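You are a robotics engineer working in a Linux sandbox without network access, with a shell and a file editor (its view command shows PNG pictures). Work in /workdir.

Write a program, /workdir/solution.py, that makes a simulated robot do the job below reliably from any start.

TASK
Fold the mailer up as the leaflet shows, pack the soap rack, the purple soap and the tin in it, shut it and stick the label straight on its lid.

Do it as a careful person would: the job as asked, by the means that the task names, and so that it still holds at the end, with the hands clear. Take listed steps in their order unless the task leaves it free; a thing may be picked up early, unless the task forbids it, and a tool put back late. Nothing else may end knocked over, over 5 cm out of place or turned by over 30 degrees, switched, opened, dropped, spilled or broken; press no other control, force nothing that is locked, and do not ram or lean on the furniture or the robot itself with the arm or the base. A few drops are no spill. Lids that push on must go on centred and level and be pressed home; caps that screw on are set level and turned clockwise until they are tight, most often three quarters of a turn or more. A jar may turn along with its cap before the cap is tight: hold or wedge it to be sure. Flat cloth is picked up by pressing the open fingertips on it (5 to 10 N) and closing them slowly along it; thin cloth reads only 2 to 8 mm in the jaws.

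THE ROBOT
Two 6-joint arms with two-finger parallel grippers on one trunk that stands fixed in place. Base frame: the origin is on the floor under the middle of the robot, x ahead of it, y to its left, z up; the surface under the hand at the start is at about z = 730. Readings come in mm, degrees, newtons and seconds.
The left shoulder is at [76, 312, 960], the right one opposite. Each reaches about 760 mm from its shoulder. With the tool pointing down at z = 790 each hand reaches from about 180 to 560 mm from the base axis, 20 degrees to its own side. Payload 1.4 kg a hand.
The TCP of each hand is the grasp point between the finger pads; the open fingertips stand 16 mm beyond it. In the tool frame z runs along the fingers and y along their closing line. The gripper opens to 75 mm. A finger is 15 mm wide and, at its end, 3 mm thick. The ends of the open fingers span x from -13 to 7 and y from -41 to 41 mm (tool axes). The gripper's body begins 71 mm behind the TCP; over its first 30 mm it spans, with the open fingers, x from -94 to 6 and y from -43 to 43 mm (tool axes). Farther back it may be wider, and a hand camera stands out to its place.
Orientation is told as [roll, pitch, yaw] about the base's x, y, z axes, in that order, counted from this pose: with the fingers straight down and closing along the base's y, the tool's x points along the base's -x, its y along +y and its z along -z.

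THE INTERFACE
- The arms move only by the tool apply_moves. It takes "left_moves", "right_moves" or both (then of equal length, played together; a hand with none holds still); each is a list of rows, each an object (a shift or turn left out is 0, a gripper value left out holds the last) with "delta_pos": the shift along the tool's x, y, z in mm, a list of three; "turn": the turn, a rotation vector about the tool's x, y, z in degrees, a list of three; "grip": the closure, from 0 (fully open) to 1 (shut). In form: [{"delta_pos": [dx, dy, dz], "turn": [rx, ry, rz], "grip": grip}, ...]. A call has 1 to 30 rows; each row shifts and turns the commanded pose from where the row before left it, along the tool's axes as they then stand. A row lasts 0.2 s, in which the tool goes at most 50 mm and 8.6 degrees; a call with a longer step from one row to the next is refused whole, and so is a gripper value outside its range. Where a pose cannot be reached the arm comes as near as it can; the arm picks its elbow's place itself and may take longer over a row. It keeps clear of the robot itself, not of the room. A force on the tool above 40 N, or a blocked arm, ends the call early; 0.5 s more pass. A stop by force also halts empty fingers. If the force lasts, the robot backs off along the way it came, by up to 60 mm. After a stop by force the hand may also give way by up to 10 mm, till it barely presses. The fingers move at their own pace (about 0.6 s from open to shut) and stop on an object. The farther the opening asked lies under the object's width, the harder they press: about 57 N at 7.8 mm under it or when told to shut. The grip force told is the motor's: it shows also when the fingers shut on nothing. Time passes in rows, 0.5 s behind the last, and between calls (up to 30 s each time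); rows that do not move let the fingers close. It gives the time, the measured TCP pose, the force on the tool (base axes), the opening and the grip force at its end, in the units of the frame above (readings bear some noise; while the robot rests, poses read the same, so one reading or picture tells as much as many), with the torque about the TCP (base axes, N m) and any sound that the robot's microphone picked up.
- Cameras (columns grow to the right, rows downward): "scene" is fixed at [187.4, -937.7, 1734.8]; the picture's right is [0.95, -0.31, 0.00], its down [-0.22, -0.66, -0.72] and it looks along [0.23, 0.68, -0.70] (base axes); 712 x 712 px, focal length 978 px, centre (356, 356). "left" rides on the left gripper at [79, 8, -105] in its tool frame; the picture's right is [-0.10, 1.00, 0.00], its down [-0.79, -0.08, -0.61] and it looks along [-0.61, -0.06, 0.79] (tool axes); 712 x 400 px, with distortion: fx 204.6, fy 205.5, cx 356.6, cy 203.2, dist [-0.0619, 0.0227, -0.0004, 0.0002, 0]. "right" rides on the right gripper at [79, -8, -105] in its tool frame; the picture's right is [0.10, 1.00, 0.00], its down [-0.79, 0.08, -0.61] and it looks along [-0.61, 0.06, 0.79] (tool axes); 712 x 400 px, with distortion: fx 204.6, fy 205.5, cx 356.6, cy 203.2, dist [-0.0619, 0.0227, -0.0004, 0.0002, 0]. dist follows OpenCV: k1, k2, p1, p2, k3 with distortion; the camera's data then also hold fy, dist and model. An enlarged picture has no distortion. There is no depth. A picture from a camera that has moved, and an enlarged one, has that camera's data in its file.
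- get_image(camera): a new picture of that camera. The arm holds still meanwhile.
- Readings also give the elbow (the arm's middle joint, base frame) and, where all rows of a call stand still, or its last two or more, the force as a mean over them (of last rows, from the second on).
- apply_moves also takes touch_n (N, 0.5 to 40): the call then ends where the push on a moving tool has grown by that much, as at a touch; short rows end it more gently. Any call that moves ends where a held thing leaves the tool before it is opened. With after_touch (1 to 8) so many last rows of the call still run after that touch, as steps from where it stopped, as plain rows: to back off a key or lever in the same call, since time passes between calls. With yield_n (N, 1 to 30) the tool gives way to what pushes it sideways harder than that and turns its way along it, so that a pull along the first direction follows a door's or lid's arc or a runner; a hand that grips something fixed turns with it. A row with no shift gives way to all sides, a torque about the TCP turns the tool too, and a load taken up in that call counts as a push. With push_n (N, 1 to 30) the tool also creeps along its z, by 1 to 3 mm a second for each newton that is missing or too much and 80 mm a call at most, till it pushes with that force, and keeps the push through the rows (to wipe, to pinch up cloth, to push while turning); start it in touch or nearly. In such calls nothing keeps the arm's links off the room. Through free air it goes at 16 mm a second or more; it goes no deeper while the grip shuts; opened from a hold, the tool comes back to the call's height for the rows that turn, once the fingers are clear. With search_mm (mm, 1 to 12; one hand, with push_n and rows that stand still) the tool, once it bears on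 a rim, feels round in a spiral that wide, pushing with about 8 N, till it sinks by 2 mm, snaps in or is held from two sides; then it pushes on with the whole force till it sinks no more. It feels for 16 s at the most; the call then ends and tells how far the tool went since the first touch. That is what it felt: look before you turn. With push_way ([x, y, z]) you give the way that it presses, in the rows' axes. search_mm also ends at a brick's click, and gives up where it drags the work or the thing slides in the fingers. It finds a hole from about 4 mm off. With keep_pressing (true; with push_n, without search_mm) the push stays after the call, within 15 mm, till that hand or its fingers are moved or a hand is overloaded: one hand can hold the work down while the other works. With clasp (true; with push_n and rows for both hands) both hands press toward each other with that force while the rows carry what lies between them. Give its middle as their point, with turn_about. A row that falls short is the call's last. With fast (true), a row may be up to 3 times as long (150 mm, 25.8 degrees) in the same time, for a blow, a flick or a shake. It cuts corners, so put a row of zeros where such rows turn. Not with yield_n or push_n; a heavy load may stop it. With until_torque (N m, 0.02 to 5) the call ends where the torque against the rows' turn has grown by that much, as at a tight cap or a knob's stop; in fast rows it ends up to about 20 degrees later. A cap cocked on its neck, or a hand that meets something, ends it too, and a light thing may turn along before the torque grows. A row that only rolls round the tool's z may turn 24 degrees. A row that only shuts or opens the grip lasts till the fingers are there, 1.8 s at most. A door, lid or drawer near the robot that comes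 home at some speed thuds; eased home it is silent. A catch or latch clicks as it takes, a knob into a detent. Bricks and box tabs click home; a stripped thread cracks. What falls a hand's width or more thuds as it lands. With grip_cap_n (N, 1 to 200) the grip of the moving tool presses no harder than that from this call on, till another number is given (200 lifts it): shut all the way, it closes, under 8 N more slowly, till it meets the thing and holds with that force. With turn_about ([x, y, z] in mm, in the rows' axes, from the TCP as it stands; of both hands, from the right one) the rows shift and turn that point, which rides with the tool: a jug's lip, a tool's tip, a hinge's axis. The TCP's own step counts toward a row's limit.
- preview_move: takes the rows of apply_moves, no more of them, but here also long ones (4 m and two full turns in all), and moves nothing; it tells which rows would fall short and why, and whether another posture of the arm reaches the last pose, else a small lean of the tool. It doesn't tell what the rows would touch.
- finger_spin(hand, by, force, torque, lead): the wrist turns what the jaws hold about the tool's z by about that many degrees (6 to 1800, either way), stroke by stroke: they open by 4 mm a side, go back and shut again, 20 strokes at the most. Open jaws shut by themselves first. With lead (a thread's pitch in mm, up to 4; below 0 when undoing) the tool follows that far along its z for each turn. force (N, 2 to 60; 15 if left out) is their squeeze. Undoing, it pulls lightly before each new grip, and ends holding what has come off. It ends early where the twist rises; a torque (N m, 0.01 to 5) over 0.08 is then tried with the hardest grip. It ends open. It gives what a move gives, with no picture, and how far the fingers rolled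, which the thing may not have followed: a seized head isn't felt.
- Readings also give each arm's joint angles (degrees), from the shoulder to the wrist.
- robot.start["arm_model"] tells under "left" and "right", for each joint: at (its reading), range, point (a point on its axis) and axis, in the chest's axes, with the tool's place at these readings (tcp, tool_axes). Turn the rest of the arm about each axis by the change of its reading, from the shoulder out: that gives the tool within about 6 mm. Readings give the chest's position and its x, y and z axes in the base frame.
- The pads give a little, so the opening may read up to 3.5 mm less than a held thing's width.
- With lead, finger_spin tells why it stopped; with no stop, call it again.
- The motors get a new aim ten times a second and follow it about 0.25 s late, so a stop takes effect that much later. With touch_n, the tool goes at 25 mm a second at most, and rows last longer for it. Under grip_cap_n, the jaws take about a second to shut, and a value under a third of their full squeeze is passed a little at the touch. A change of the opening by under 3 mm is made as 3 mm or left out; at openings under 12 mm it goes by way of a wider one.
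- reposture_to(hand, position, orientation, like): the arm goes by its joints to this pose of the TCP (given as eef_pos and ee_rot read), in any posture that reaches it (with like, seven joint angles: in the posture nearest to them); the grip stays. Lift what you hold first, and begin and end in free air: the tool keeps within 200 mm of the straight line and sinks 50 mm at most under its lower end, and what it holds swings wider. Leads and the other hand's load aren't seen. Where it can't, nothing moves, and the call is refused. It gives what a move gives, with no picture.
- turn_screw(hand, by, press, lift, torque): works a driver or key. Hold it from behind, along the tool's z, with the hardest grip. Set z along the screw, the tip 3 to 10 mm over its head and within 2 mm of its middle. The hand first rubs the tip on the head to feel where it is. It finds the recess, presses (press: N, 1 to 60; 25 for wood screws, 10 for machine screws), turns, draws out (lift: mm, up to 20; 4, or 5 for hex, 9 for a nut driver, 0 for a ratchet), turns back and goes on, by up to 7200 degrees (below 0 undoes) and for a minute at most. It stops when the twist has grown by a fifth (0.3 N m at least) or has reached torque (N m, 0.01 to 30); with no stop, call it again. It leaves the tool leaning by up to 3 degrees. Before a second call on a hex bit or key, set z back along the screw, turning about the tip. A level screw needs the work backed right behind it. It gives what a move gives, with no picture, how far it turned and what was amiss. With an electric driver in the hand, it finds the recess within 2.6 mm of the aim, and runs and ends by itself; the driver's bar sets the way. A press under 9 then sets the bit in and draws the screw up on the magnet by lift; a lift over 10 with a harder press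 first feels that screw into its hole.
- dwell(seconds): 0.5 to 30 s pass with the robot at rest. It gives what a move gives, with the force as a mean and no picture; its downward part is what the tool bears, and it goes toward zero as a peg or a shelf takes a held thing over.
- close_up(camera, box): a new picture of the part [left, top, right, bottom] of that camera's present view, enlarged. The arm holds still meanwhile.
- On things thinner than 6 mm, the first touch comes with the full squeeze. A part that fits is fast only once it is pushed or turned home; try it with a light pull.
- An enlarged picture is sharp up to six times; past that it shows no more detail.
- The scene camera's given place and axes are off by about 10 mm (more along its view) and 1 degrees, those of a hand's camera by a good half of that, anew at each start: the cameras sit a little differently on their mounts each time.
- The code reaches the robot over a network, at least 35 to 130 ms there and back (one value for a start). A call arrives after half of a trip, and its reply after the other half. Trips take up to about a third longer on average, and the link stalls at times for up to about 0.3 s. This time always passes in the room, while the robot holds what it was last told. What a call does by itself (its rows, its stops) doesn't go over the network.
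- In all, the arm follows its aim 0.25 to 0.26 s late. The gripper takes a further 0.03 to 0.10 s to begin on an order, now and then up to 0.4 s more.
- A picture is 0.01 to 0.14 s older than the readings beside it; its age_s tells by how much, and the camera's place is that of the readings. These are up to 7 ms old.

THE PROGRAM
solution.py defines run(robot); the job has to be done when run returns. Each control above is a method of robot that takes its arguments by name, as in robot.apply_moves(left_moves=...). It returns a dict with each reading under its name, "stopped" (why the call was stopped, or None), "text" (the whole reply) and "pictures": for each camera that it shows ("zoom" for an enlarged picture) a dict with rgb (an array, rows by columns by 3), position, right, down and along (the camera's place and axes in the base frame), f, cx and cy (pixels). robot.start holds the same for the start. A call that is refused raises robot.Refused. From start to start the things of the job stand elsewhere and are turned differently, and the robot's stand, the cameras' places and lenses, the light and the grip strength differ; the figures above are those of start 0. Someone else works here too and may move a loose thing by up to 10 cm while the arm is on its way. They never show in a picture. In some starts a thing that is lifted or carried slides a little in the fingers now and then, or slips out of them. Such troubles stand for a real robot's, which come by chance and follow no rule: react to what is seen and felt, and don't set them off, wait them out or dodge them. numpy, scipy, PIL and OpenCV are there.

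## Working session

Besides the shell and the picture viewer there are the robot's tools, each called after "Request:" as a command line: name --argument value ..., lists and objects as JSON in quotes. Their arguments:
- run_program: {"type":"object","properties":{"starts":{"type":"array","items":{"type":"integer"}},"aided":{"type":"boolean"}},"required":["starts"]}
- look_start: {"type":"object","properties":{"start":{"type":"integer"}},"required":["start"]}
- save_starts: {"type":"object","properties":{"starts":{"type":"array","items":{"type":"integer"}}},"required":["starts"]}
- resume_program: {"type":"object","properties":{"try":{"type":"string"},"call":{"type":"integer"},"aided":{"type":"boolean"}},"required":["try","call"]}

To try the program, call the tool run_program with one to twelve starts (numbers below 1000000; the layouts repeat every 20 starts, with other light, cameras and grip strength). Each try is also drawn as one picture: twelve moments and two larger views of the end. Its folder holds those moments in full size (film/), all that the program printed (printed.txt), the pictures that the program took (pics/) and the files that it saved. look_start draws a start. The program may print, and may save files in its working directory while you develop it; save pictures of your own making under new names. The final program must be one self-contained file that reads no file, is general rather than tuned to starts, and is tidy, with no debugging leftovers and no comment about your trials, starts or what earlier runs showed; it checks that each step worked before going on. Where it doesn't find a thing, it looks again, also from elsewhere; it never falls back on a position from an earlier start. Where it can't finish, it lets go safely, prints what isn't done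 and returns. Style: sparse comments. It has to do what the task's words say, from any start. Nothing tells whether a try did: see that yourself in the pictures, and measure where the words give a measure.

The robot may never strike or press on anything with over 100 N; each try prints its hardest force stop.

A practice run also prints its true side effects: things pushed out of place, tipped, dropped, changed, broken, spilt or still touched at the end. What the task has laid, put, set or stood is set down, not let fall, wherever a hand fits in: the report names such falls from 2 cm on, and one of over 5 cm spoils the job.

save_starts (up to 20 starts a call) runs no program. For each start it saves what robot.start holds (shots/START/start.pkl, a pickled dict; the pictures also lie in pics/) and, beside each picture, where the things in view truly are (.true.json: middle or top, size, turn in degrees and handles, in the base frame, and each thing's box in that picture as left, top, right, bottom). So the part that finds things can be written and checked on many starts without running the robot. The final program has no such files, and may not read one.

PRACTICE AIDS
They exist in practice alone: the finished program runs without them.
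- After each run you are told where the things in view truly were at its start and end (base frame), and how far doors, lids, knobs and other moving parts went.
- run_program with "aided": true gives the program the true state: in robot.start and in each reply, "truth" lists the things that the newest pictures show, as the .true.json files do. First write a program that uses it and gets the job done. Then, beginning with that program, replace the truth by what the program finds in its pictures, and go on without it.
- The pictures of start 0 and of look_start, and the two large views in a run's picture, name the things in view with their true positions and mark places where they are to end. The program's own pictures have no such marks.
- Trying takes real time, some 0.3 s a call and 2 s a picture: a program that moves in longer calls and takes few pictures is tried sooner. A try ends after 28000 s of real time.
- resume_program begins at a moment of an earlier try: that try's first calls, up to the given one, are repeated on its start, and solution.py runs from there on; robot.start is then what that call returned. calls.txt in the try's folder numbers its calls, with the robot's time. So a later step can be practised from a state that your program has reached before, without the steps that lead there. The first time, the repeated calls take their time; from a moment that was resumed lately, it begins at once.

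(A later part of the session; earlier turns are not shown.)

```bash
cd /workdir && ls && wc -l src/*.py && cat build.sh && cat src/a_core.py
```

```text
build.sh
dev
mk.sh
pics
runs
shots
solution.py
src
start0
v
  378 src/a_core.py
  218 src/b_vision.py
  632 src/c_job.py
   76 src/z_hook.py
 1304 total
#!/bin/bash
# ./build.sh final | ./build.sh dev LAST RETRY [rundir step]
cd /workdir
if [ "$1" = final ]; then cat src/a_core.py src/b_vision.py src/c_job.py > solution.py; exit; fi
cat src/a_core.py src/b_vision.py src/c_job.py src/z_hook.py $EXTRA > solution.py
python3 - "$@" >> solution.py <<'P'
import sys,pickle,base64
a=sys.argv; r=None
if len(a)>4:
    d=pickle.load(open('runs/%s/log.pkl'%a[4],'rb'))[1][int(a[5])]; r=base64.b64encode(pickle.dumps((int(a[5]),d))).decode(); print('resume call',d['n'],file=sys.stderr)
print('LAST, RETRY, RESUME = %s, %s, %r'%(a[2],a[3],r))
P
"""Folds a roll-end mailer, packs it, shuts it and labels it. Units: mm, degrees, newtons.

The mailer's frame has X toward the lid, Y to the left and its origin on the table under the middle of the base.
"""
from typing import NamedTuple

import cv2
import numpy as np
from scipy.ndimage import map_coordinates
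from scipy.optimize import least_squares
from scipy.spatial.transform import Rotation

TABLE = 730.0
SIDE = {'left': 1, 'right': -1}
OTHER = {'left': 'right', 'right': 'left'}
DOWN = np.diag([-1.0, 1.0, -1.0])
ZERO = np.zeros(3)


class Setback(Exception):
    """A step went wrong and may be tried again."""


class Unfinished(Exception):
    """The job cannot go on."""


def rot(*vector):
    return cv2.Rodrigues(np.radians(np.array(vector, float)))[0]


def rotvec(R):
    return Rotation.from_matrix(R).as_rotvec(degrees=True)


def yaw_of(R):
    return np.degrees(np.arctan2(R[1, 0] - R[0, 1], R[0, 0] + R[1, 1]))


def up(z):
    return np.array([0.0, 0.0, z])


def tool(yaw=0, lean=0, toward=0):
    """Fingers down, turned by yaw, then leaned so that they point toward the given heading."""
    a = np.radians(toward)
    return rot(lean * np.sin(a), -lean * np.cos(a), 0) @ rot(0, 0, yaw) @ DOWN


class Aim(NamedTuple):
    """A TCP pose, with the jaws' opening and the force to exert there."""
    p: np.ndarray
    R: np.ndarray
    jaws: float = 0.0
    push: np.ndarray = ZERO

    @property
    def tip(self):
        return self.p + 16 * self.R[:, 2]

    def moved(self, shift):
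        return self._replace(p=self.p + shift, push=ZERO)

    def back(self, distance):
        return self.moved(-distance * self.R[:, 2])

    def opened(self, jaws):
        return self._replace(jaws=jaws)

    def pushing(self, force):
        return self._replace(push=np.array(force, float))

    def turned(self, M, about):
        return Aim(about + M @ (self.p - about), M @ self.R, self.jaws)


def tip_at(point, R, jaws=0.0):
    return Aim(np.array(point, float) - 16 * R[:, 2], R, jaws)


# ---------------------------------------------------------------- arms

LIMITS = np.array([[-148, 173], [-88, 118], [2, 175], [-88, 88], [2, 178], [-118, 118]], float)
UPPER, FORE, KINK, WRIST = 264.0, np.hypot(245, 60), np.degrees(np.arctan2(60, 245)), 74.1
HAND = np.array([44.0, 0.0, 166.2])
STIFFNESS = np.array([80, 80, 80, 10, 10, 10.0])  # N m per radian
FLEX = np.array([0, 0.06, 0.12, 0.6, 0.4, 0])     # degrees per N m that the motors don't read
DROOP = np.array([0, 0.013, 0.1, 0, 0.7, 0])      # degrees per N m that the motors fall short


def chain(hand, q):
    """TCP place and axes, and each joint's point and axis."""
    s = SIDE[hand]
    p, R, joints = np.array([60.0, 300 * s, 960]), np.eye(3), []
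    links = [((0, 0, 0), (0, 0, -s), q[0]), ((20, 0, 0), (0, 1, 0), q[1]), ((0, 0, UPPER), (0, 1, 0), q[2]),
             ((-60, 0, 245), (0, 1, 0), q[3]), ((0, 0, WRIST), (-s, 0, 0), q[4] - 90), ((0, 0, 0), (0, 0, -s), q[5])]
    for shift, axis, angle in links:
        p = p + R @ shift
        joints.append((p, R @ axis))
        R = R @ rot(*np.multiply(axis, angle))
    return p + R @ HAND, R, joints


def forward(hand, q):
    return Aim(*chain(hand, q)[:2])


def inverse(hand, aim):
    """Joint angles for a pose, and how far they are from their limits."""
    s = SIDE[hand]
    w = aim.p - aim.R @ HAND - [60, 300 * s, 960]
    azimuth = np.degrees(np.arctan2(w[1], w[0]))
    M = rot(0, 0, -azimuth) @ aim.R
    pitch = np.degrees(np.arctan2(M[0, 2], M[2, 2])) % 360
    sway = np.degrees(np.arcsin(np.clip(-M[1, 2], -1, 1)))
    spin = yaw_of((rot(0, pitch, 0) @ rot(sway, 0, 0)).T @ M)
    r = np.hypot(w[0], w[1]) - 20 - WRIST * np.sin(np.radians(pitch))
    z = w[2] - WRIST * np.cos(np.radians(pitch))
    bend = np.arccos(np.clip((r * r + z * z - UPPER ** 2 - FORE ** 2) / (2 * UPPER * FORE), -1, 1))
    shoulder = np.degrees(np.arctan2(r, z) - np.arctan2(FORE * np.sin(bend), UPPER + FORE * np.cos(bend)))
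    elbow = np.degrees(bend) + KINK
    q = np.array([-s * azimuth, shoulder, elbow, pitch - shoulder - elbow, 90 - s * sway, -s * spin])
    return q, min((q - LIMITS[:, 0]).min(), (LIMITS[:, 1] - q).min(), UPPER + FORE - np.hypot(r, z))


def torques(hand, q, push=ZERO):
    """Joint torques from the arm's weight, and those that a push with the fingertips takes."""
    p, R, joints = chain(hand, q)
    o, axes = (np.array(x) for x in zip(*joints))
    masses = [(1.24, (o[1] + o[2]) / 2), (0.85, (o[2] + o[3]) / 2), (0.46, 0.3 * o[3] + 0.7 * o[4]),
              (0.35, o[4] + 20 * R[:, 2]), (0.55, p + R @ [-40, 0, -95])]

    def moment(point, force):
        return (np.cross(point - o, force) * axes).sum(1) / 1000

    weight = sum(moment(c, up(-9.81 * m)) * (np.arange(6) <= k + 1) for k, (m, c) in enumerate(masses))
    return weight, moment(p + 16 * R[:, 2], push)


class Arm:
    """Turns true poses into commands, allowing for joint offsets, sag, friction and softness."""

    def __init__(self, hand, reply):
        self.hand = hand
        self.errors = np.zeros(12)  # joint offsets, then shift and turn of the camera's mount
        self.update(reply)
        self.goal = self.pose.opened(self.width if self.width > 12 else 0)
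        self.sync()

    def update(self, reply):
        R = Rotation.from_euler('xyz', reply[self.hand + '_ee_rot'], degrees=True).as_matrix() @ DOWN
        self.read = Aim(np.array(reply[self.hand + '_eef_pos'], float), R)
        self.q = inverse(self.hand, self.read)[0]
        self.flexed = self.q + FLEX * torques(self.hand, self.q)[0]
        self.width = reply[self.hand + '_width']

    def sync(self):
        self.command, self.goal = self.read, self.pose.opened(self.goal.jaws)
        self.last_q, self.bias, self.drive = self.q, np.zeros(6), np.zeros(6)

    @property
    def pose(self):
        return forward(self.hand, self.flexed + self.errors[:6])

    @property
    def miss(self):
        pose = self.pose
        return max(np.linalg.norm(pose.p - self.goal.p), np.linalg.norm(rotvec(pose.R @ self.goal.R.T)))

    def motors(self, aim):
        q = inverse(self.hand, aim)[0]
        return q - self.errors[:6] - FLEX * torques(self.hand, q)[0]

    def correct(self, gain):
        cap = np.array([4, 4, 3, 12, 12, 8.0])
        self.bias = np.clip(self.bias + gain * (self.motors(self.goal) - self.q), -cap, cap)

    def path(self, aims, step, turn, by_joints):
        def rows_between(a, b):
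            return max(np.linalg.norm(b.p - a.p) / step, np.linalg.norm(rotvec(a.R.T @ b.R)) / turn)

        out = []
        for a, b in zip([self.goal, *aims], aims):
            if by_joints:
                q0, q1 = inverse(self.hand, a)[0], inverse(self.hand, b)[0]
                poses = [forward(self.hand, q) for q in np.linspace(q0, q1, 21)]
                n = 1 + int(20 * max(map(rows_between, poses, poses[1:])))
                out += [forward(self.hand, q).opened(b.jaws) for q in np.linspace(q0, q1, n + 1)[1:]]
            else:
                n = max(1, int(np.ceil(max(rows_between(a, b), np.linalg.norm(b.push - a.push) / 4) - 1e-6)))
                v = rotvec(a.R.T @ b.R)
                out += [Aim(a.p + (b.p - a.p) * t, a.R @ rot(*v * t), b.jaws, a.push + (b.push - a.push) * t)
                        for t in np.arange(1, n + 1) / n]
        if min(inverse(self.hand, aim)[1] for aim in out) < -12:
            raise Setback(f'out of the {self.hand} arm\'s reach')
        return out

    def row(self, aim):
        q = self.motors(aim)
        weight, load = torques(self.hand, q, aim.push)
        q = q + np.degrees(load / STIFFNESS) + self.bias
        self.drive = np.clip(self.drive + (q - self.last_q) / 0.06, -1, 1)
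        self.last_q, self.goal = q, aim
        friction = np.array([0.25, 0.155 * abs(weight[1]), 0.95, 0.95, 0.75, 0.77])
        q = np.clip(q + self.drive * friction - DROOP * weight, LIMITS[:, 0] + 0.3, LIMITS[:, 1] - 0.3)
        q[2] = max(q[2], KINK + 5)
        old, new = self.command, forward(self.hand, q)
        shift, turn = old.R.T @ (new.p - old.p), rotvec(old.R.T @ new.R)
        scale = 1 / max(1, np.linalg.norm(shift) / 49, np.linalg.norm(turn) / 8.5)
        shift, turn = shift * scale, turn * scale
        self.command = Aim(old.p + old.R @ shift, old.R @ rot(*turn))
        return {'delta_pos': shift.tolist(), 'turn': turn.tolist(), 'grip': float(np.clip(1 - aim.jaws / 75, 0, 1))}


class Rig:
    """Both arms, moved together."""

    def __init__(self, robot):
        self.robot = robot
        self.arms = {hand: Arm(hand, robot.start) for hand in SIDE}
        self.clicks = 0

    def note(self, reply):
        for arm in self.arms.values():
            arm.update(reply)
        self.clicks += 'click' in reply['text']
        return reply['stopped'] or ('out of reach' if 'out of reach' in reply['text'] else None)

    def wait(self, seconds):
        self.note(self.robot.dwell(seconds=seconds))

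    def move(self, hand, *aims, **how):
        self.go({hand: aims}, **how)

    def go(self, ways, step=25, turn=6, hold=1, gain=None, settle=0, chunk=30, by_joints=False, **options):
        """Play the aims. With a gain, what each call of `chunk` rows misses is made up in the next."""
        paths = {hand: self.arms[hand].path(aims, step, turn, by_joints) for hand, aims in ways.items()}
        arms = [self.arms[hand] for hand in ways]
        if gain is None:
            for arm in arms:
                arm.bias = np.zeros(6)
        n = max(map(len, paths.values())) + hold
        paths = {hand: path + path[-1:] * (n - len(path)) for hand, path in paths.items()}
        i = stops = 0
        while i < n + settle:
            part = {hand: path[i:i + chunk] or path[-1:] for hand, path in paths.items()}
            rows = {hand + '_moves': [self.arms[hand].row(aim) for aim in aims] for hand, aims in part.items()}
            why = self.note(self.robot.apply_moves(**rows, **options))
            if why:
                stops += 1
                if 'held' not in why or stops > 3:
                    for arm in self.arms.values():
                        arm.sync()
                    raise Setback(why)
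                if i < n:
                    i += int(np.argmin(sum(np.linalg.norm([aim.p for aim in aims] - self.arms[hand].pose.p, axis=1)
                                           for hand, aims in part.items())))
                for hand, arm in self.arms.items():
                    arm.command = arm.read
                    paths.setdefault(hand, [arm.goal] * n)
                continue
            i = min(i + chunk, n) if i < n else i + 1
            if gain is None:
                continue
            if i >= n and all(arm.miss < 1.5 for arm in arms):
                break
            for arm in arms:
                arm.correct(gain)


EXACT = dict(gain=0.8, settle=2)


# ---------------------------------------------------------------- the mailer

class Panel(NamedTuple):
    parent: str
    hinge: tuple
    axis: tuple
    shape: list
    thick: float = 2.8


def mailer_panels():
    def mirrored(half):
        return half + [(x, -y) for x, y in half[::-1]]

    panels = {
        'base': Panel('', (), (), mirrored([(-45.5, 83.2), (45.5, 83.2)])),
        'front': Panel('base', (-45.5, 0), (0, 1), mirrored([(-114.3, 80), (-45.5, 80)])),
        'back': Panel('base', (45.5, 0), (0, -1), mirrored([(45.5, 80), (114.5, 80)])),
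        'lid': Panel('back', (114.5, 0), (0, -1), mirrored([(114.5, 72), (202.5, 72)])),
        'flap': Panel('lid', (202.5, 0), (0, -1),
                      mirrored([(202.5, 67.3), (244, 67.3), (252, 65.6), (259, 61), (264, 54), (265.7, 45.3)]))}
    ear = [(49.3, 80), (49.3, 116.5), (53.5, 120.8), (97, 120.8), (112, 95), (112.6, 80)]
    inner = [(-42.8, 159), (-40, 225), (-10, 225), (-8, 228.5), (8, 228.5), (10, 225), (40, 225), (42.8, 159)]
    wing = [(117.7, 72), (119, 84), (122.3, 93), (127, 102), (138.6, 116.5), (154.5, 131.3), (175, 131.3), (195.5, 72)]
    for side, s in SIDE.items():
        for name, parent, shape in (
                ('front ear', 'front', [(-x, y) for x, y in ear]), ('back ear', 'back', ear), ('wing', 'lid', wing),
                ('outer', 'base', [(-47, 83.2), (-47, 152.3), (47, 152.3), (47, 83.2)]),
                ('top', side + ' outer', [(-42.8, 152.3), (-42.8, 159), (42.8, 159), (42.8, 152.3)]),
                ('inner', side + ' top', inner)):
            panels[f'{side} {name}'] = Panel(parent, (0, s * shape[0][1]), (s, 0), [(x, s * y) for x, y in shape])
    return panels


MAILER = mailer_panels()
POSE = ('x', 'y', 'z', 'roll', 'pitch', 'yaw')


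def placing(state):
    x, y, z, roll, pitch, yaw = (state.get(key, 0) for key in POSE)
    return rot(0, 0, yaw) @ rot(0, pitch, 0) @ rot(roll, 0, 0), np.array([x, y, z], float)


def frames(state, panels=MAILER):
    """Axes and origin of each panel's mid-plane; the state holds the pose and the angle of each crease."""
    R, p = placing(state)
    out = {}
    for name, panel in panels.items():
        if panel.parent:
            Rp, pp = out[panel.parent]
            M, hinge = rot(*np.multiply([*panel.axis, 0], state.get(name, 0))), np.array([*panel.hinge, 0.0])
            out[name] = Rp @ M, pp + Rp @ (hinge - M @ hinge)
        else:
            out[name] = R, p + R[:, 2] * panel.thick / 2
    return out


def on(frame, x, y, z=0):
    return frame[1] + frame[0] @ [x, y, z]


def inside(points, shape):
    a = np.array(shape, float)
    b = np.roll(a, -1, 0)
    x, y = points[:, :1], points[:, 1:2]
    rise = np.where(a[:, 1] == b[:, 1], 1e-9, b[:, 1] - a[:, 1])
    return (((a[:, 1] > y) != (b[:, 1] > y)) & (x < a[:, 0] + (y - a[:, 1]) * (b[:, 0] - a[:, 0]) / rise)).sum(1) % 2 == 1


def finger_cloud():
    """Points on the shut fingers, in tool axes, from the fingertip."""
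    z, edge, half = np.array([(-66, -95, 27), (-51, -95, 25), (-44, -70, 21.5), (-31, -50, 15.5), (-22, -41, 12),
                              (-12, -31, 8), (5, -14.5, 4.5), (15.5, -4, 2.2)]).T
    return np.array([(x, s * np.interp(h, z, half), h - 16) for h in np.arange(15.5, -66, -1.5) for s in (-1, 1)
                     for x in np.linspace(np.interp(h, z, edge), 7.5, 6)])


FINGERS = finger_cloud()


def pinch(F, name, x, y, heading, flip):
    """Holds a panel by its faces at (x, y), the fingers pointing along `heading` in the flat blank."""
    along, normal = rot(0, 0, heading)[:, 0], up(flip)
    return Aim(on(F[name], x, y), F[name][0] @ np.c_[np.cross(normal, along), normal, along])


def behind(F, name, x, y, R, whole):
    """The shut fingers, their tip over (x, y), just touching a panel's outer face: with their ends, or whole."""
    Q = FINGERS @ R.T @ F[name][0] + [x, y, 0]
    touching = inside(Q, MAILER[name].shape) if whole else FINGERS[:, 2] > -8
    return tip_at(on(F[name], x, y, -1.4 - Q[touching, 2].max(initial=0)), R)


def bent_by(F, name, points):
    """By how much the points turn an ear or wing on from where it stands; None if they miss it."""
    panel = MAILER[name]
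    s, y0 = panel.axis[0], panel.hinge[1]
    Q = (points - F[name][1]) @ F[name][0]
    out = s * (Q[:, 1] - y0)
    r = np.hypot(out, Q[:, 2])
    angle = np.degrees(np.arctan2(Q[:, 2], out) + 1.4 / r)
    hit = inside(np.c_[Q[:, 0], y0 + s * r], panel.shape) & (np.abs(angle) < 70) & (r > 8)
    return angle[hit].max() if hit.any() else None
```

```bash
cd /workdir && cat src/b_vision.py
```

```text
# ---------------------------------------------------------------- seeing

class Thing:
    """A shape made of panels. Its tint weighs log red, green and blue so that it stands out from the ground by 1."""

    def __init__(self, panels, tint, spacing):
        self.panels, self.tint, self.spacing = panels, np.array(tint, float), spacing
        rows = []
        for index, panel in enumerate(panels.values()):
            a = np.array(panel.shape, float)
            b = np.roll(a, -1, 0)
            sense = np.sign((a[:, 0] * b[:, 1] - a[:, 1] * b[:, 0]).sum())
            for p, d in zip(a, b - a):
                n = round(np.linalg.norm(d) / spacing)
                rows += [(index, *(p + d * (k + 0.5) / n), panel.thick / 2, *sense * d / np.linalg.norm(d), 0)
                         for k in range(n)]
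        rows = np.array(rows)
        self.index, self.rim, self.along = rows[:, 0].astype(int), rows[:, 1:4], rows[:, 4:]


def block(length, width, thick, tint):
    shape = [(x * length / 2, y * width / 2) for x, y in ((1, 1), (-1, 1), (-1, -1), (1, -1))]
    return Thing({'base': Panel('', (), (), shape, thick)}, tint, 3)


def disc(diameter, thick, tint):
    shape = [rot(0, 0, a)[:2, 0] * diameter / 2 for a in range(0, 360, 9)]
    return Thing({'base': Panel('', (), (), shape, thick)}, tint, 3)


CARD = Thing(MAILER, (2.5, 0, -2.5), 5)


class View:
    """A picture from a hand's camera."""

    def __init__(self, arm, picture):
        u, _, v = np.linalg.svd(np.array([picture[key] for key in ('right', 'down', 'along')]).T)
        self.hand, self.joints = arm.hand, arm.flexed
        self.mount = (picture['position'] - arm.read.p) @ arm.read.R, arm.read.R.T @ u @ v
        self.p, self.R = self.pose(arm.errors)
        self.focal = np.array([picture['f'], picture.get('fy', picture['f'])])
        self.centre = np.array([picture['cx'], picture['cy']]) - 0.5
        self.dist = picture.get('dist', np.zeros(5))
        self.log = np.log(cv2.GaussianBlur(picture['rgb'].astype('f4'), (0, 0), 0.8) + 8)

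    def pose(self, errors):
        tcp = forward(self.hand, self.joints + errors[:6])
        return tcp.p + tcp.R @ (self.mount[0] + errors[6:9]), tcp.R @ rot(*errors[9:]) @ self.mount[1]

    def pixels(self, points):
        d = (points - self.p) @ self.R
        xy = d[..., :2] / np.maximum(d[..., 2:], 1)
        k1, k2, p1, p2, k3 = self.dist
        r = (xy ** 2).sum(-1, keepdims=True)
        xy = xy * (1 + r * (k1 + r * (k2 + r * k3)) + 2 * (xy @ [p2, p1])[..., None]) + r * [p2, p1]
        return self.centre + self.focal * xy

    def sample(self, points, tint):
        uv = self.pixels(points)
        return map_coordinates(self.log @ np.float32(tint), [uv[..., 1], uv[..., 0]], order=1, cval=np.nan)


def stacked(thing, state, index):
    R, p = zip(*frames(state, thing.panels).values())
    return np.array(R)[index], np.array(p)[index]


def turned(R, vectors):
    return np.einsum('nij,nj->ni', R, vectors)


def unit(vectors):
    return vectors / np.linalg.norm(vectors, axis=-1, keepdims=True)


class Outline:
    """The points of a thing's contour that a view should show."""

    def __init__(self, view, thing, state):
        self.view, self.thing = view, thing
        R, p = stacked(thing, state, thing.index)
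        along = turned(R, thing.along)
        ray = p + turned(R, thing.rim * [1, 1, 0]) - view.p
        across = np.cross(along, unit(ray))
        length = np.linalg.norm(across, axis=1)
        out = unit(across) * np.sign((across * np.cross(along, R[:, :, 2])).sum(1))[:, None]
        local = thing.rim.copy()
        local[:, 2] *= np.sign((out * R[:, :, 2]).sum(1))
        points = p + turned(R, local)
        ray = points + 3 * out - view.p
        first = np.full(len(ray), np.inf)
        for (Rk, pk), panel in zip(frames(state, thing.panels).values(), thing.panels.values()):
            o, d = (view.p - pk) @ Rk, ray @ Rk
            t = -o[2] / d[:, 2]
            hit = inside(o[:2] + t[:, None] * d[:, :2], panel.shape) & (t > 0)
            first[hit] = np.minimum(first, t)[hit]
        uv = view.pixels(points)
        keep = ((first - 1) * np.linalg.norm(ray, axis=1) > 9) & (length > 0.2)
        keep &= ((uv > 4) & (uv < np.array(view.log.shape[1::-1]) - 5)).all(1)
        self.index, self.local, self.points = thing.index[keep], local[keep], points[keep]
        self.along, self.out, self.length, self.free = along[keep], out[keep], length[keep], np.isinf(first)[keep]

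    def edges(self, reach):
        """Offset and strength of the likeliest edge near each point: of colour, or of shade over the thing itself."""
        pixel = np.linalg.norm(self.points - self.view.p, axis=1) / self.view.focal[0]
        n = int(2 * reach / np.median(pixel)) + 6
        offsets = np.arange(-n, n + 1) / 2 * pixel[:, None]
        points = self.points[:, None] + offsets[..., None] * self.out[:, None]
        colour, shade = (self.view.sample(points, tint) for tint in (self.thing.tint, (1.2, 1.2, 1.2)))
        colour, shade = colour[:, :-6] - colour[:, 6:], np.abs(shade[:, :-6] - shade[:, 6:])
        step = np.nan_to_num(np.where(self.free[:, None], colour, shade))
        peaks = np.minimum(step[:, 1:-1], 1) * (step[:, 1:-1] >= np.maximum(step[:, :-2], step[:, 2:]))
        best = np.argmax(peaks * (1 - 0.5 * np.abs(np.arange(4 - n, n - 3)) / n), axis=1)
        rows = np.arange(len(best))
        return offsets[rows, best + 4], peaks[rows, best]


def support(view, thing, state, reach=1.0):
    """How much of the expected contour the picture shows, and how much is expected (mm)."""
    outline = Outline(view, thing, state)
    if not len(outline.points):
        return 0.0, 1.0
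    found = np.clip(outline.edges(reach)[1] * 2, 0, 1)
    return thing.spacing * found @ outline.length, thing.spacing * outline.length.sum()


def search(view, thing, state, span, turn, step):
    """The best place on a grid round the given one."""
    outline = Outline(view, thing, state)
    centre = placing(state)[1]
    pairs = np.array([outline.points + s * step * outline.out - centre for s in (-1, 1)])[:, outline.free][:, ::2]
    if not pairs.size:
        return state
    shifts = np.array([(x, y, 0) for x in np.arange(-span, span + 1, step) for y in np.arange(-span, span + 1, step)])
    best = -np.inf, state
    for angle in np.linspace(-turn, turn, 1 + int(2 * np.radians(turn) * np.abs(pairs[..., :2]).max() / step / 1.5)):
        inner, outer = view.sample((pairs @ rot(0, 0, angle).T)[:, None] + centre + shifts[:, None], thing.tint)
        score = np.clip(np.nan_to_num(inner - outer), -1, 1).sum(1)
        if score.max() > best[0]:
            x, y, _ = centre + shifts[score.argmax()]
            best = score.max(), {**state, 'x': x, 'y': y, 'yaw': state['yaw'] + angle}
    return best[1]


def scan(view, thing, state, key, span):
    """The best angle of one crease."""
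    def merit(change):
        found, expected = support(view, thing, {**state, key: state.get(key, 0) + change}, 2)
        return found - 0.4 * expected - 10 * (change / span) ** 2

    return {**state, key: state.get(key, 0) + max(np.arange(-span, span + 1, 3), key=merit)}


def refine(view, thing, state, spread, reaches=(8, 5, 3, 2, 1.5)):
    """Fits the keys of `spread`, which tells how far each may be off, to the picture's edges."""
    keys, sigma = list(spread), np.array(list(spread.values()), float)
    x = x0 = np.array([state.get(key, 0) for key in keys], float)
    for reach in reaches:
        outline = Outline(view, thing, {**state, **dict(zip(keys, x))})
        if len(outline.points) < 8:
            break
        offset, strength = outline.edges(reach)
        normals = unit(np.cross(outline.along, outline.points + offset[:, None] * outline.out - view.p))
        weight = np.clip(2 * strength - 0.3, 0, 1) * np.sqrt(outline.length)

        def misses(values):
            R, p = stacked(thing, {**state, **dict(zip(keys, values))}, outline.index)
            return ((p + turned(R, outline.local) - view.p) * normals).sum(1)

        for _ in range(3):
            r = misses(x)
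            w = weight / np.hypot(1, 3 * r / reach)
            J = np.array([misses(x + 0.01 * e) - r for e in np.eye(len(x))]).T * 100 * w[:, None]
            x = x - np.linalg.solve(J.T @ J + np.diag(9 / sigma ** 2), J.T @ (w * r) + 9 * (x - x0) / sigma ** 2)
    return {**state, **dict(zip(keys, x))}


def quality(view, thing, state):
    found, expected = support(view, thing, state)
    return found / expected


def calibrate(sightings, blank):
    """Each arm's errors and the blank's place, from views and the blank's pose as each one shows it."""
    seen = []
    for view, state in sightings:
        R, p = placing(state)
        seen.append((view, (view.p - p) @ R, R.T @ view.R))
    sigma = np.tile([1.6] * 6 + [4] * 3 + [0.4] * 3, 2)

    def unpack(x):
        return dict(zip(SIDE, x[:24].reshape(2, 12))), {**blank, **dict(zip(('x', 'y', 'yaw'), x[24:]))}

    def misses(x):
        errors, state = unpack(x)
        R, p = placing(state)
        out = [x[:24] / sigma]
        for view, where, axes in seen:
            pc, Rc = view.pose(errors[view.hand])
            out += [(pc - p - R @ where) / 1.2, rotvec(Rc @ (R @ axes).T) / 0.25]
        return np.concatenate(out)

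    fit = least_squares(misses, np.r_[np.zeros(24), blank['x'], blank['y'], blank['yaw']], loss='soft_l1', f_scale=2.5)
    return *unpack(fit.x), np.sqrt(np.mean(fit.fun[24:] ** 2))


def table_edge(view, beyond):
    """Place and heading of the table's near edge, from the line where its wooden trim meets the top."""
    y = np.arange(-300, 200, 5.0)

    def contrast(line):
        points = np.c_[line[0] - y * np.tan(np.radians(line[1])), y, np.full(len(y), TABLE)]
        inner, outer = (view.sample(points + [dx, 0, 0], CARD.tint) for dx in (-2, 2))
        return np.clip(np.nan_to_num(inner - outer), -2, 2).mean()

    return max(((x, a) for x in np.arange(beyond - 250, beyond) for a in np.arange(-6, 6.1, 0.5)), key=contrast)
```

```bash
cd /workdir && sed -n 1,330p src/c_job.py
```

```text
# ---------------------------------------------------------------- hand poses in the mailer's frame

def straddle(s, y, z, jaws, lean, tilt):
    """Open jaws across a side wall, the inner fingertip at (0, y, z)."""
    R = rot(0, -tilt, 0) @ tool(0, lean, -90 * s)
    return tip_at([0, s * y, z] + R[:, 1] * s * jaws / 2, R, jaws)


def astride(x, z, tilt, jaws, force):
    """Jaws open from front to back, the rear fingertip at (x, 0, z)."""
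    M = rot(0, -tilt, 0)
    return tip_at([x, 0, z] - M[:, 0] * jaws / 2, M @ tool(90, 32, -90), jaws).pushing(up(-force))


def on_flap(lid, flap, r, tilt, force, jaws=None):
    """The front fingertip on the tuck flap, r from its crease; the rear one just behind the lid."""
    F = frames({'back': 90, 'lid': lid, 'flap': flap})
    contact, way, normal = on(F['flap'], 202.5 + r, 0, -1.4), rot(0, -tilt, 0)[:, 0], F['lid'][0][:, 2]
    ridge = on(F['lid'], 203.5, 0, -1.4) - contact
    jaws = jaws or max(ridge @ way, ridge @ normal / (way @ normal))
    return astride(*(contact + way * jaws)[::2], tilt, jaws, force)


def in_air(t):
    """The mailer between two hands: the front wall is bent and let back, then the back wall."""
    keys = ('front', 'back', 'lid', 'left wing', 'x', 'y', 'z', 'yaw', 'pitch', 'roll')
    stages = [(8, 0, 0, 4, 432, -62, 880, 34, 26, 13), (35, 30, 15, 6, 402, -85, 840, 24, 20, 3),
              (90, 35, 5, 4, 365, -94, 830, 17, -7, 0), (151, 34, 0, 3, 335, -94, 830, 10, -33, 0),
              (90, 60, 0, 6, 365, -85, 840, 17, 0, 0), (72, 105, -15, 5, 355, -94, 850, 11, 17, -2),
              (62, 157, -43, 7, 355, -95, 850, 7, 37, -2), (88, 86, -38, -9, 369, -95, 840, 21, -2, 0)]
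    return {key: np.interp(t, range(len(stages)), values) for key, values in zip(keys, zip(*stages))}


def lying(x, y, yaw, z=TABLE):
    return {'x': x, 'y': y, 'z': z, 'yaw': yaw}


def placed(aim, state):
    R, p = placing(state)
    return Aim(p + R @ aim.p, R @ aim.R, aim.jaws, R @ aim.push)


# ---------------------------------------------------------------- the job

VIEWS = {'left': [(360, -20, 900, 0, 0, 0), (420, 20, 830, -90, 30, 45), (340, 20, 830, -90, 45, -90),
                  (460, 20, 830, -90, 45, -90), (460, 20, 790, 30, 45, 45), (380, -20, 830, 60, 45, 0),
                  (380, 20, 830, 60, 45, -90)],
         'right': [(360, -120, 900, 0, 0, 0), (340, -160, 880, -90, 30, 45), (460, -160, 830, -90, 45, 90),
                   (460, -20, 880, -60, 30, -45), (460, -120, 830, 30, 15, 45), (460, -70, 880, 90, 30, -45),
                   (340, -160, 830, 90, 45, 45)]}
GOODS = {'soap rack': (block(76, 50, 16, (2, -1, -1)), 50), 'purple soap': (block(68, 46, 17, (0, -2, 2)), 46),
         'tin': (disc(50, 17, (0, 1.2, -1.2)), 50)}
LABEL = block(75, 60, 0.3, (0, 0, 2.5))
BOARD, FEEDER, LID = TABLE + 12, TABLE + 75.3, TABLE + 71.8
LABEL_PLACE = (0, -21)
LOOSE = {'back': 3, 'lid': 8, 'flap': 6, 'left wing': 6, 'right wing': 6}
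FLAT = {'x': 20, 'y': 20, 'z': 1.5, 'yaw': 10}


class Job(Rig):
    def __init__(self, robot):
        super().__init__(robot)
        self.box = lying(400, -50, 0)
        self.edge = self.holder = self.tie = self.grasps = None
        self.stack = 3

    def at(self, aim):
        return placed(aim, self.box)

    def way(self, *vector):
        return placing(self.box)[0] @ vector

    def travel(self, hand, aim, hold=1):
        if np.linalg.norm(np.c_[aim.p, 50 * aim.R] - np.c_[self.arms[hand].goal.p, 50 * self.arms[hand].goal.R]) > 3:
            self.move(hand, aim, by_joints=True, step=35, turn=8, hold=hold)

    def rest(self, *hands):
        self.go({hand: [tip_at((300, SIDE[hand] * 330, 950), DOWN)] for hand in hands}, by_joints=True, step=35, turn=8)

    # ---- looking

    def view(self, hand, thing=None, state=None, margin=30):
        """The camera's whole picture, or the part round a thing, enlarged."""
        arm = self.arms[hand]
        if thing is None:
            return View(arm, self.robot.get_image(camera=hand)['pictures'][hand])
        R, p = stacked(thing, state, thing.index)
        camera = self.cameras[hand]
        camera.joints = arm.flexed
        camera.p, camera.R = camera.pose(arm.errors)
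        uv = camera.pixels(p + turned(R, thing.rim))
        pad = margin * camera.focal[0] / np.linalg.norm(p - camera.p, axis=1).min()
        low, high = np.maximum(uv.min(0) - pad, 0), np.minimum(uv.max(0) + pad, [712, 400])
        if (high - low < 20).any() or (high - low > [500, 280]).any():
            return self.view(hand)
        return View(arm, self.robot.close_up(camera=hand, box=[*map(int, low), *map(int, high)])['pictures']['zoom'])

    def track(self):
        """The mailer goes where the hand that holds it has gone."""
        if self.holder:
            pose = self.arms[self.holder].pose
            turn = yaw_of(pose.R @ self.tie.R.T)
            x, y, _ = pose.p + rot(0, 0, turn) @ (placing(self.box)[1] - self.tie.p)
            self.box.update(x=x, y=y, yaw=self.box['yaw'] + turn)
            self.tie = pose

    def hold(self, hand):
        self.holder, self.tie = hand, self.arms[hand].pose

    def perch(self, hand, x, y):
        level = lying(self.box['x'], self.box['y'], np.clip(self.box['yaw'], -20, 20))
        return placed(tip_at((x, SIDE[hand] * y, 225), tool(0, 22, 0)), level)

    def measure(self, view, state, creases):
        spread = {**FLAT, **LOOSE}
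        state = refine(view, CARD, search(view, CARD, state, 12, 4, 4), spread, (6, 4))
        for name, span in creases.items():
            state = scan(view, CARD, state, name, span)
        state = refine(view, CARD, state, {**spread, **dict.fromkeys(creases, 6)})
        return {**state, 'z': TABLE}, quality(view, CARD, state)

    def look(self, hand, creases=None):
        """Measures the mailer from above; `creases` tells which angles are in doubt, and by how much."""
        for x, y in ((-30, 90), (-45, 150), (-10, 40)):
            self.travel(hand, self.perch(hand, x, y), hold=2)
            self.track()
            state, score = self.measure(self.view(hand, CARD, self.box), self.box, creases or {})
            if score < 0.6 and not self.holder:
                wide = self.view(hand)
                guess = search(wide, CARD, self.box, 144, 45, 8)
                state, score = max((state, score), self.measure(wide, guess, creases or {}), key=lambda fit: fit[1])
            if score > 0.45:
                self.box = state
                return
        raise Unfinished('the mailer cannot be made out')

    def confirm(self, hand, thing, state):
        """Checks from close by that a thing still lies where it was seen."""
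        view = self.view(hand)
        here = support(view, thing, refine(view, thing, state, {'x': 4, 'y': 4, 'yaw': 3}, (5, 3, 2)), 2)
        if here[0] < 0.3 * here[1]:
            raise Setback('it has been moved')

    def find(self, hand, thing, guess, span, turn, stands):
        """Seeks a thing from each of the stands in turn."""
        for stand in stands:
            self.travel(hand, stand, hold=2)
            wide = self.view(hand)
            state = search(wide, thing, search(wide, thing, guess, span, turn, 6), 9, min(turn, 12), 3)
            view = self.view(hand, thing, state)
            state = refine(view, thing, state, {'x': 20, 'y': 20, 'z': 2, 'yaw': 20 if turn else 0.01})
            if quality(view, thing, state) > 0.6:
                return state
        return None

    def calibrate(self):
        """Looks at the flat blank from many sides to learn where the hands truly are."""
        self.cameras = {hand: View(arm, self.robot.start['pictures'][hand]) for hand, arm in self.arms.items()}
        sightings = []
        self.rest(*SIDE)
        for hand, stands in VIEWS.items():
            for stand in stands:
                self.travel(hand, tip_at(stand[:3], tool(*stand[3:])), hold=2)
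                view = self.view(hand)
                state = search(view, CARD, self.box, *((40, 8, 8) if sightings else (150, 70, 10)))
                state = refine(view, CARD, state, {'x': 60, 'y': 60, 'z': 40, 'roll': 10, 'pitch': 10, 'yaw': 15},
                               (20, 14, 8, 5, 3, 2, 1.5))
                if quality(view, CARD, state) > 0.55:
                    sightings.append((view, state))
                    errors, self.box, misfit = calibrate(sightings, lying(state['x'], state['y'], state['yaw']))
                    for name, arm in self.arms.items():
                        arm.errors = errors[name]
            self.travel(hand, tip_at(stands[0][:3], DOWN))
            self.rest(hand)
        if min(sum(view.hand == hand for view, _ in sightings) for hand in SIDE) < 4 or misfit > 1.4:
            raise Setback('the views of the blank disagree')
        view = sightings[0][0]
        view.p, view.R = view.pose(errors[view.hand])
        self.edge = table_edge(view, self.box['x'])

    # ---- front and back wall

    def over_edge(self):
        """How far the table's edge lies in front of the mailer's middle."""
        return (placing(self.box)[1] - [self.edge[0], 0, 0]) @ rot(0, 0, self.edge[1])[:, 0]

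    def drag(self):
        """Two fingers behind the side walls draw the blank's front wall over the table's edge."""
        def fingers(x, y, z, *states, push=ZERO):
            return {hand: [placed(tip_at((x, s * y, z), tool(0, 30, 0)).pushing(push), state) for state in states]
                    for hand, s in SIDE.items()}

        self.look('left')
        if 32 < self.over_edge() < 52 and abs(self.box['yaw'] - self.edge[1]) < 6:
            return
        start = np.array([self.box[key] for key in ('x', 'y', 'yaw')])
        end = np.array([self.edge[0] + 40 + 80 * np.tan(np.radians(self.edge[1])), -80, self.edge[1]])
        self.go(fingers(68, 135, 70, self.box), by_joints=True)
        self.confirm('right', CARD, self.box)
        self.go(fingers(68, 135, 16, self.box), **EXACT)
        self.go(fingers(68, 135, 3, self.box, push=up(-3)), step=5, gain=0.8)
        self.go(fingers(55, 127, 3, *(lying(*k) for k in np.linspace(start, end, 7)), push=(-2, 0, -3)),
                step=10, turn=3, gain=0.8)
        self.box.update(lying(*end + [8, 0, 0]))
        self.go(fingers(60, 135, 60, self.box), step=15)
        self.look('right')
        if not 28 < self.over_edge() < 58:
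            raise Setback('the blank is not at the edge')

    def pinched(self, hand, name):
        if not 1.2 < self.arms[hand].width < 4.5:
            raise Setback(f'the {hand} hand does not hold the {name}')

    def see_saw(self):
        """Pressing the overhang down lifts the lid, so that its left wing can be pinched."""
        pivot = np.array([-self.over_edge(), 0, 0])
        finger = tip_at((-98, -25, 2.8), tool(90, 10, 180))
        wing = Aim(on(frames({})['left wing'], 160, 104), pinch(frames({'left wing': 26}), 'left wing', 0, 0, -98, -1).R)
        wing = self.at(wing.turned(rot(0, -18, 0), pivot).moved(up(2)))
        beside = wing.moved(wing.R[:, 2] * [-85, -85, 0]).opened(75)
        self.go({'right': [self.at(finger.moved(up(50)))], 'left': [beside.moved(up(50))]}, by_joints=True)
        self.go({'right': [self.at(finger.moved(up(10)))], 'left': [beside]})
        self.move('right', *(self.at(tip_at(pivot + rot(0, -a, 0) @ (finger.tip - pivot), finger.R)) for a in (0, 9, 18)),
                  step=4, **EXACT)
        self.move('left', wing.opened(75), step=10, **EXACT)
        self.move('left', wing, hold=4, gain=0.8)
        self.pinched('left', 'wing')
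        self.move('right', self.at(finger.moved(up(60))), self.at(finger.moved([40, -130, 150])))

    def hand_over(self):
        """Lifts the blank by the wing and gives its front wall to the right hand."""
        wing, front = ('left wing', 160, 107, -96, -1), ('front', -100, -45, 32, 1)
        left = self.arms['left']
        self.travel('right', tip_at((380, -230, 1020), tool(30, 15, 30)))
        self.move('left', left.goal.turned(rot(0, 12, 0), left.goal.p).moved([30, 0, 40]),
                  pinch(frames(in_air(0)), *wing), step=12, turn=4, hold=2)
        self.pinched('left', 'wing')
        view, state = self.view('right'), {**in_air(0), 'front': 0, 'z': in_air(0)['z'] - 6}
        spread = {'x': 20, 'y': 20, 'z': 10, 'roll': 5, 'pitch': 5, 'yaw': 8, 'back': 2, 'lid': 2, 'left wing': 3}
        state = refine(view, CARD, search(view, CARD, state, 30, 12, 6), spread, (12, 8, 5, 3, 2, 1.5))
        if quality(view, CARD, state) < 0.4:
            raise Setback('the blank does not hang as it should')
        F = frames(state)
        R, p = F['left wing']
        (x, y, _), along = (left.pose.p - p) @ R, left.pose.R[:, 2] @ R
        self.grasps = {'left': ('left wing', x, y, np.degrees(np.arctan2(along[1], along[0])), -1), 'right': front}
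        aim = pinch(frames({**state, 'front': 4}), *front).opened(75)
        self.travel('right', aim.back(70).moved([0, -60, 0]))
        self.move('right', aim.back(70))
        self.move('right', aim, step=10, gain=0.8)
        self.move('right', aim.opened(0), hold=4, gain=0)
        self.pinched('right', 'front wall')

    def bend_walls(self):
        """Card springs back, so each wall is bent as far as it goes and kept there."""
        for a, b, seconds in ((0, 1, 0), (1, 3, 5), (3, 6, 5), (6, 7, 0)):
            stages = [frames(in_air(t)) for t in np.linspace(a, b, (b - a) * 6 + 1)]
            self.go({hand: [pinch(F, *grasp) for F in stages[a > 0:]] for hand, grasp in self.grasps.items()},
                    step=15, turn=7, hold=0, chunk=3, settle=3, gain=0.8)
            for hand in SIDE:
                self.pinched(hand, 'mailer')
            if seconds:
                self.wait(seconds)
        wing = self.arms['left'].goal.opened(75)
        self.move('left', wing, hold=3, gain=0.8)
        self.move('left', wing.back(70), wing.back(110).moved([-20, 0, 30]).opened(0))
        self.box = {**lying(400, -80, 0), 'front': 88, 'back': 72, 'lid': -27}
        self.set_down('right', pinch(frames(self.box), *self.grasps['right']))
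        self.look('left', {'back': 15, 'lid': 15})
        if self.box['back'] < 55:
            raise Unfinished('the back wall does not stay up')

    def set_down(self, hand, aim):
        self.move(hand, aim.moved(up(20)), step=12, turn=4, **EXACT)
        self.move(hand, aim, aim.pushing(up(-9)), step=5, gain=0.8)
        self.pinched(hand, 'front wall')
        self.holder, self.tie = hand, aim

    def carry(self, x, y, yaw):
        self.track()
        pose, origin = self.arms[self.holder].pose, placing(self.box)[1]
        aim = pose.turned(rot(0, 0, yaw - self.box['yaw']), origin).moved([x, y, TABLE] - origin)
        self.move(self.holder, pose.moved(up(20)), step=12, turn=4, hold=0)
        self.box.update(x=x, y=y, yaw=yaw)
        self.set_down(self.holder, aim)
        self.look(OTHER[self.holder])

    def change_hands(self, hand):
        """The free hand pinches the front wall, and the other lets it go."""
        s, other = SIDE[hand], self.arms[OTHER[hand]]
        aim = pinch(frames(self.box), 'front', -103, s * 42, -s * 45, s)
        self.travel(hand, aim.moved(self.way(0, s * 40, 70)).opened(22))
        self.move(hand, aim.moved(self.way(0, s * 10, 35)).opened(22), aim.opened(22), step=12, **EXACT)
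        self.move(hand, aim, hold=4, gain=0.8)
        self.pinched(hand, 'front wall')
        self.track()
        self.hold(hand)
        away = other.goal.moved(ZERO).opened(26)
        self.move(other.hand, away, hold=3)
        self.move(other.hand, away.back(60), away.back(60).moved([0, -s * 60, 50]).opened(0))
        self.move(hand, aim.pushing(up(-9)), gain=0)

    # ---- ears, side walls, flap and wings

    def sweep(self, hand, name, shape, finger, start, end, seconds):
        """Pushes an ear or wing round its crease, along its normal and just hard enough to keep it moving."""
        angle, force = start, 1
        for _ in range(30):
            aim = min(angle + 18, end)
            normal = frames(shape((angle + aim) / 2))[name][0][:, 2]
            self.move(hand, self.at(finger(aim).pushing(normal * force)), step=20, turn=8, hold=0, gain=0)
            self.track()
            pose, (R, p) = self.arms[hand].pose, placing(self.box)
            gained = bent_by(frames(shape(angle)), name, (pose.tip + FINGERS @ pose.R.T - p) @ R)
            if gained is None:
                break
            angle += gained
            if angle > end - 5:
                break
            force = np.clip(force + 0.075 * np.clip(aim - angle - 4, -16, 16), 0, 9)
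        self.wait(seconds)
        back = [self.at(finger(a)) for a in (125, 100, 75) if a < angle] or [self.arms[hand].goal]
        self.move(hand, *back, back[-1].moved(self.way(0, SIDE[hand] * 55, 50)), step=10)
        return angle

    def ear(self, hand, wall):
        s, end, name = SIDE[hand], 1 if wall == 'back' else -1, f'{hand} {wall} ear'
        loose = wall == 'back' and self.box['back'] < 84
```

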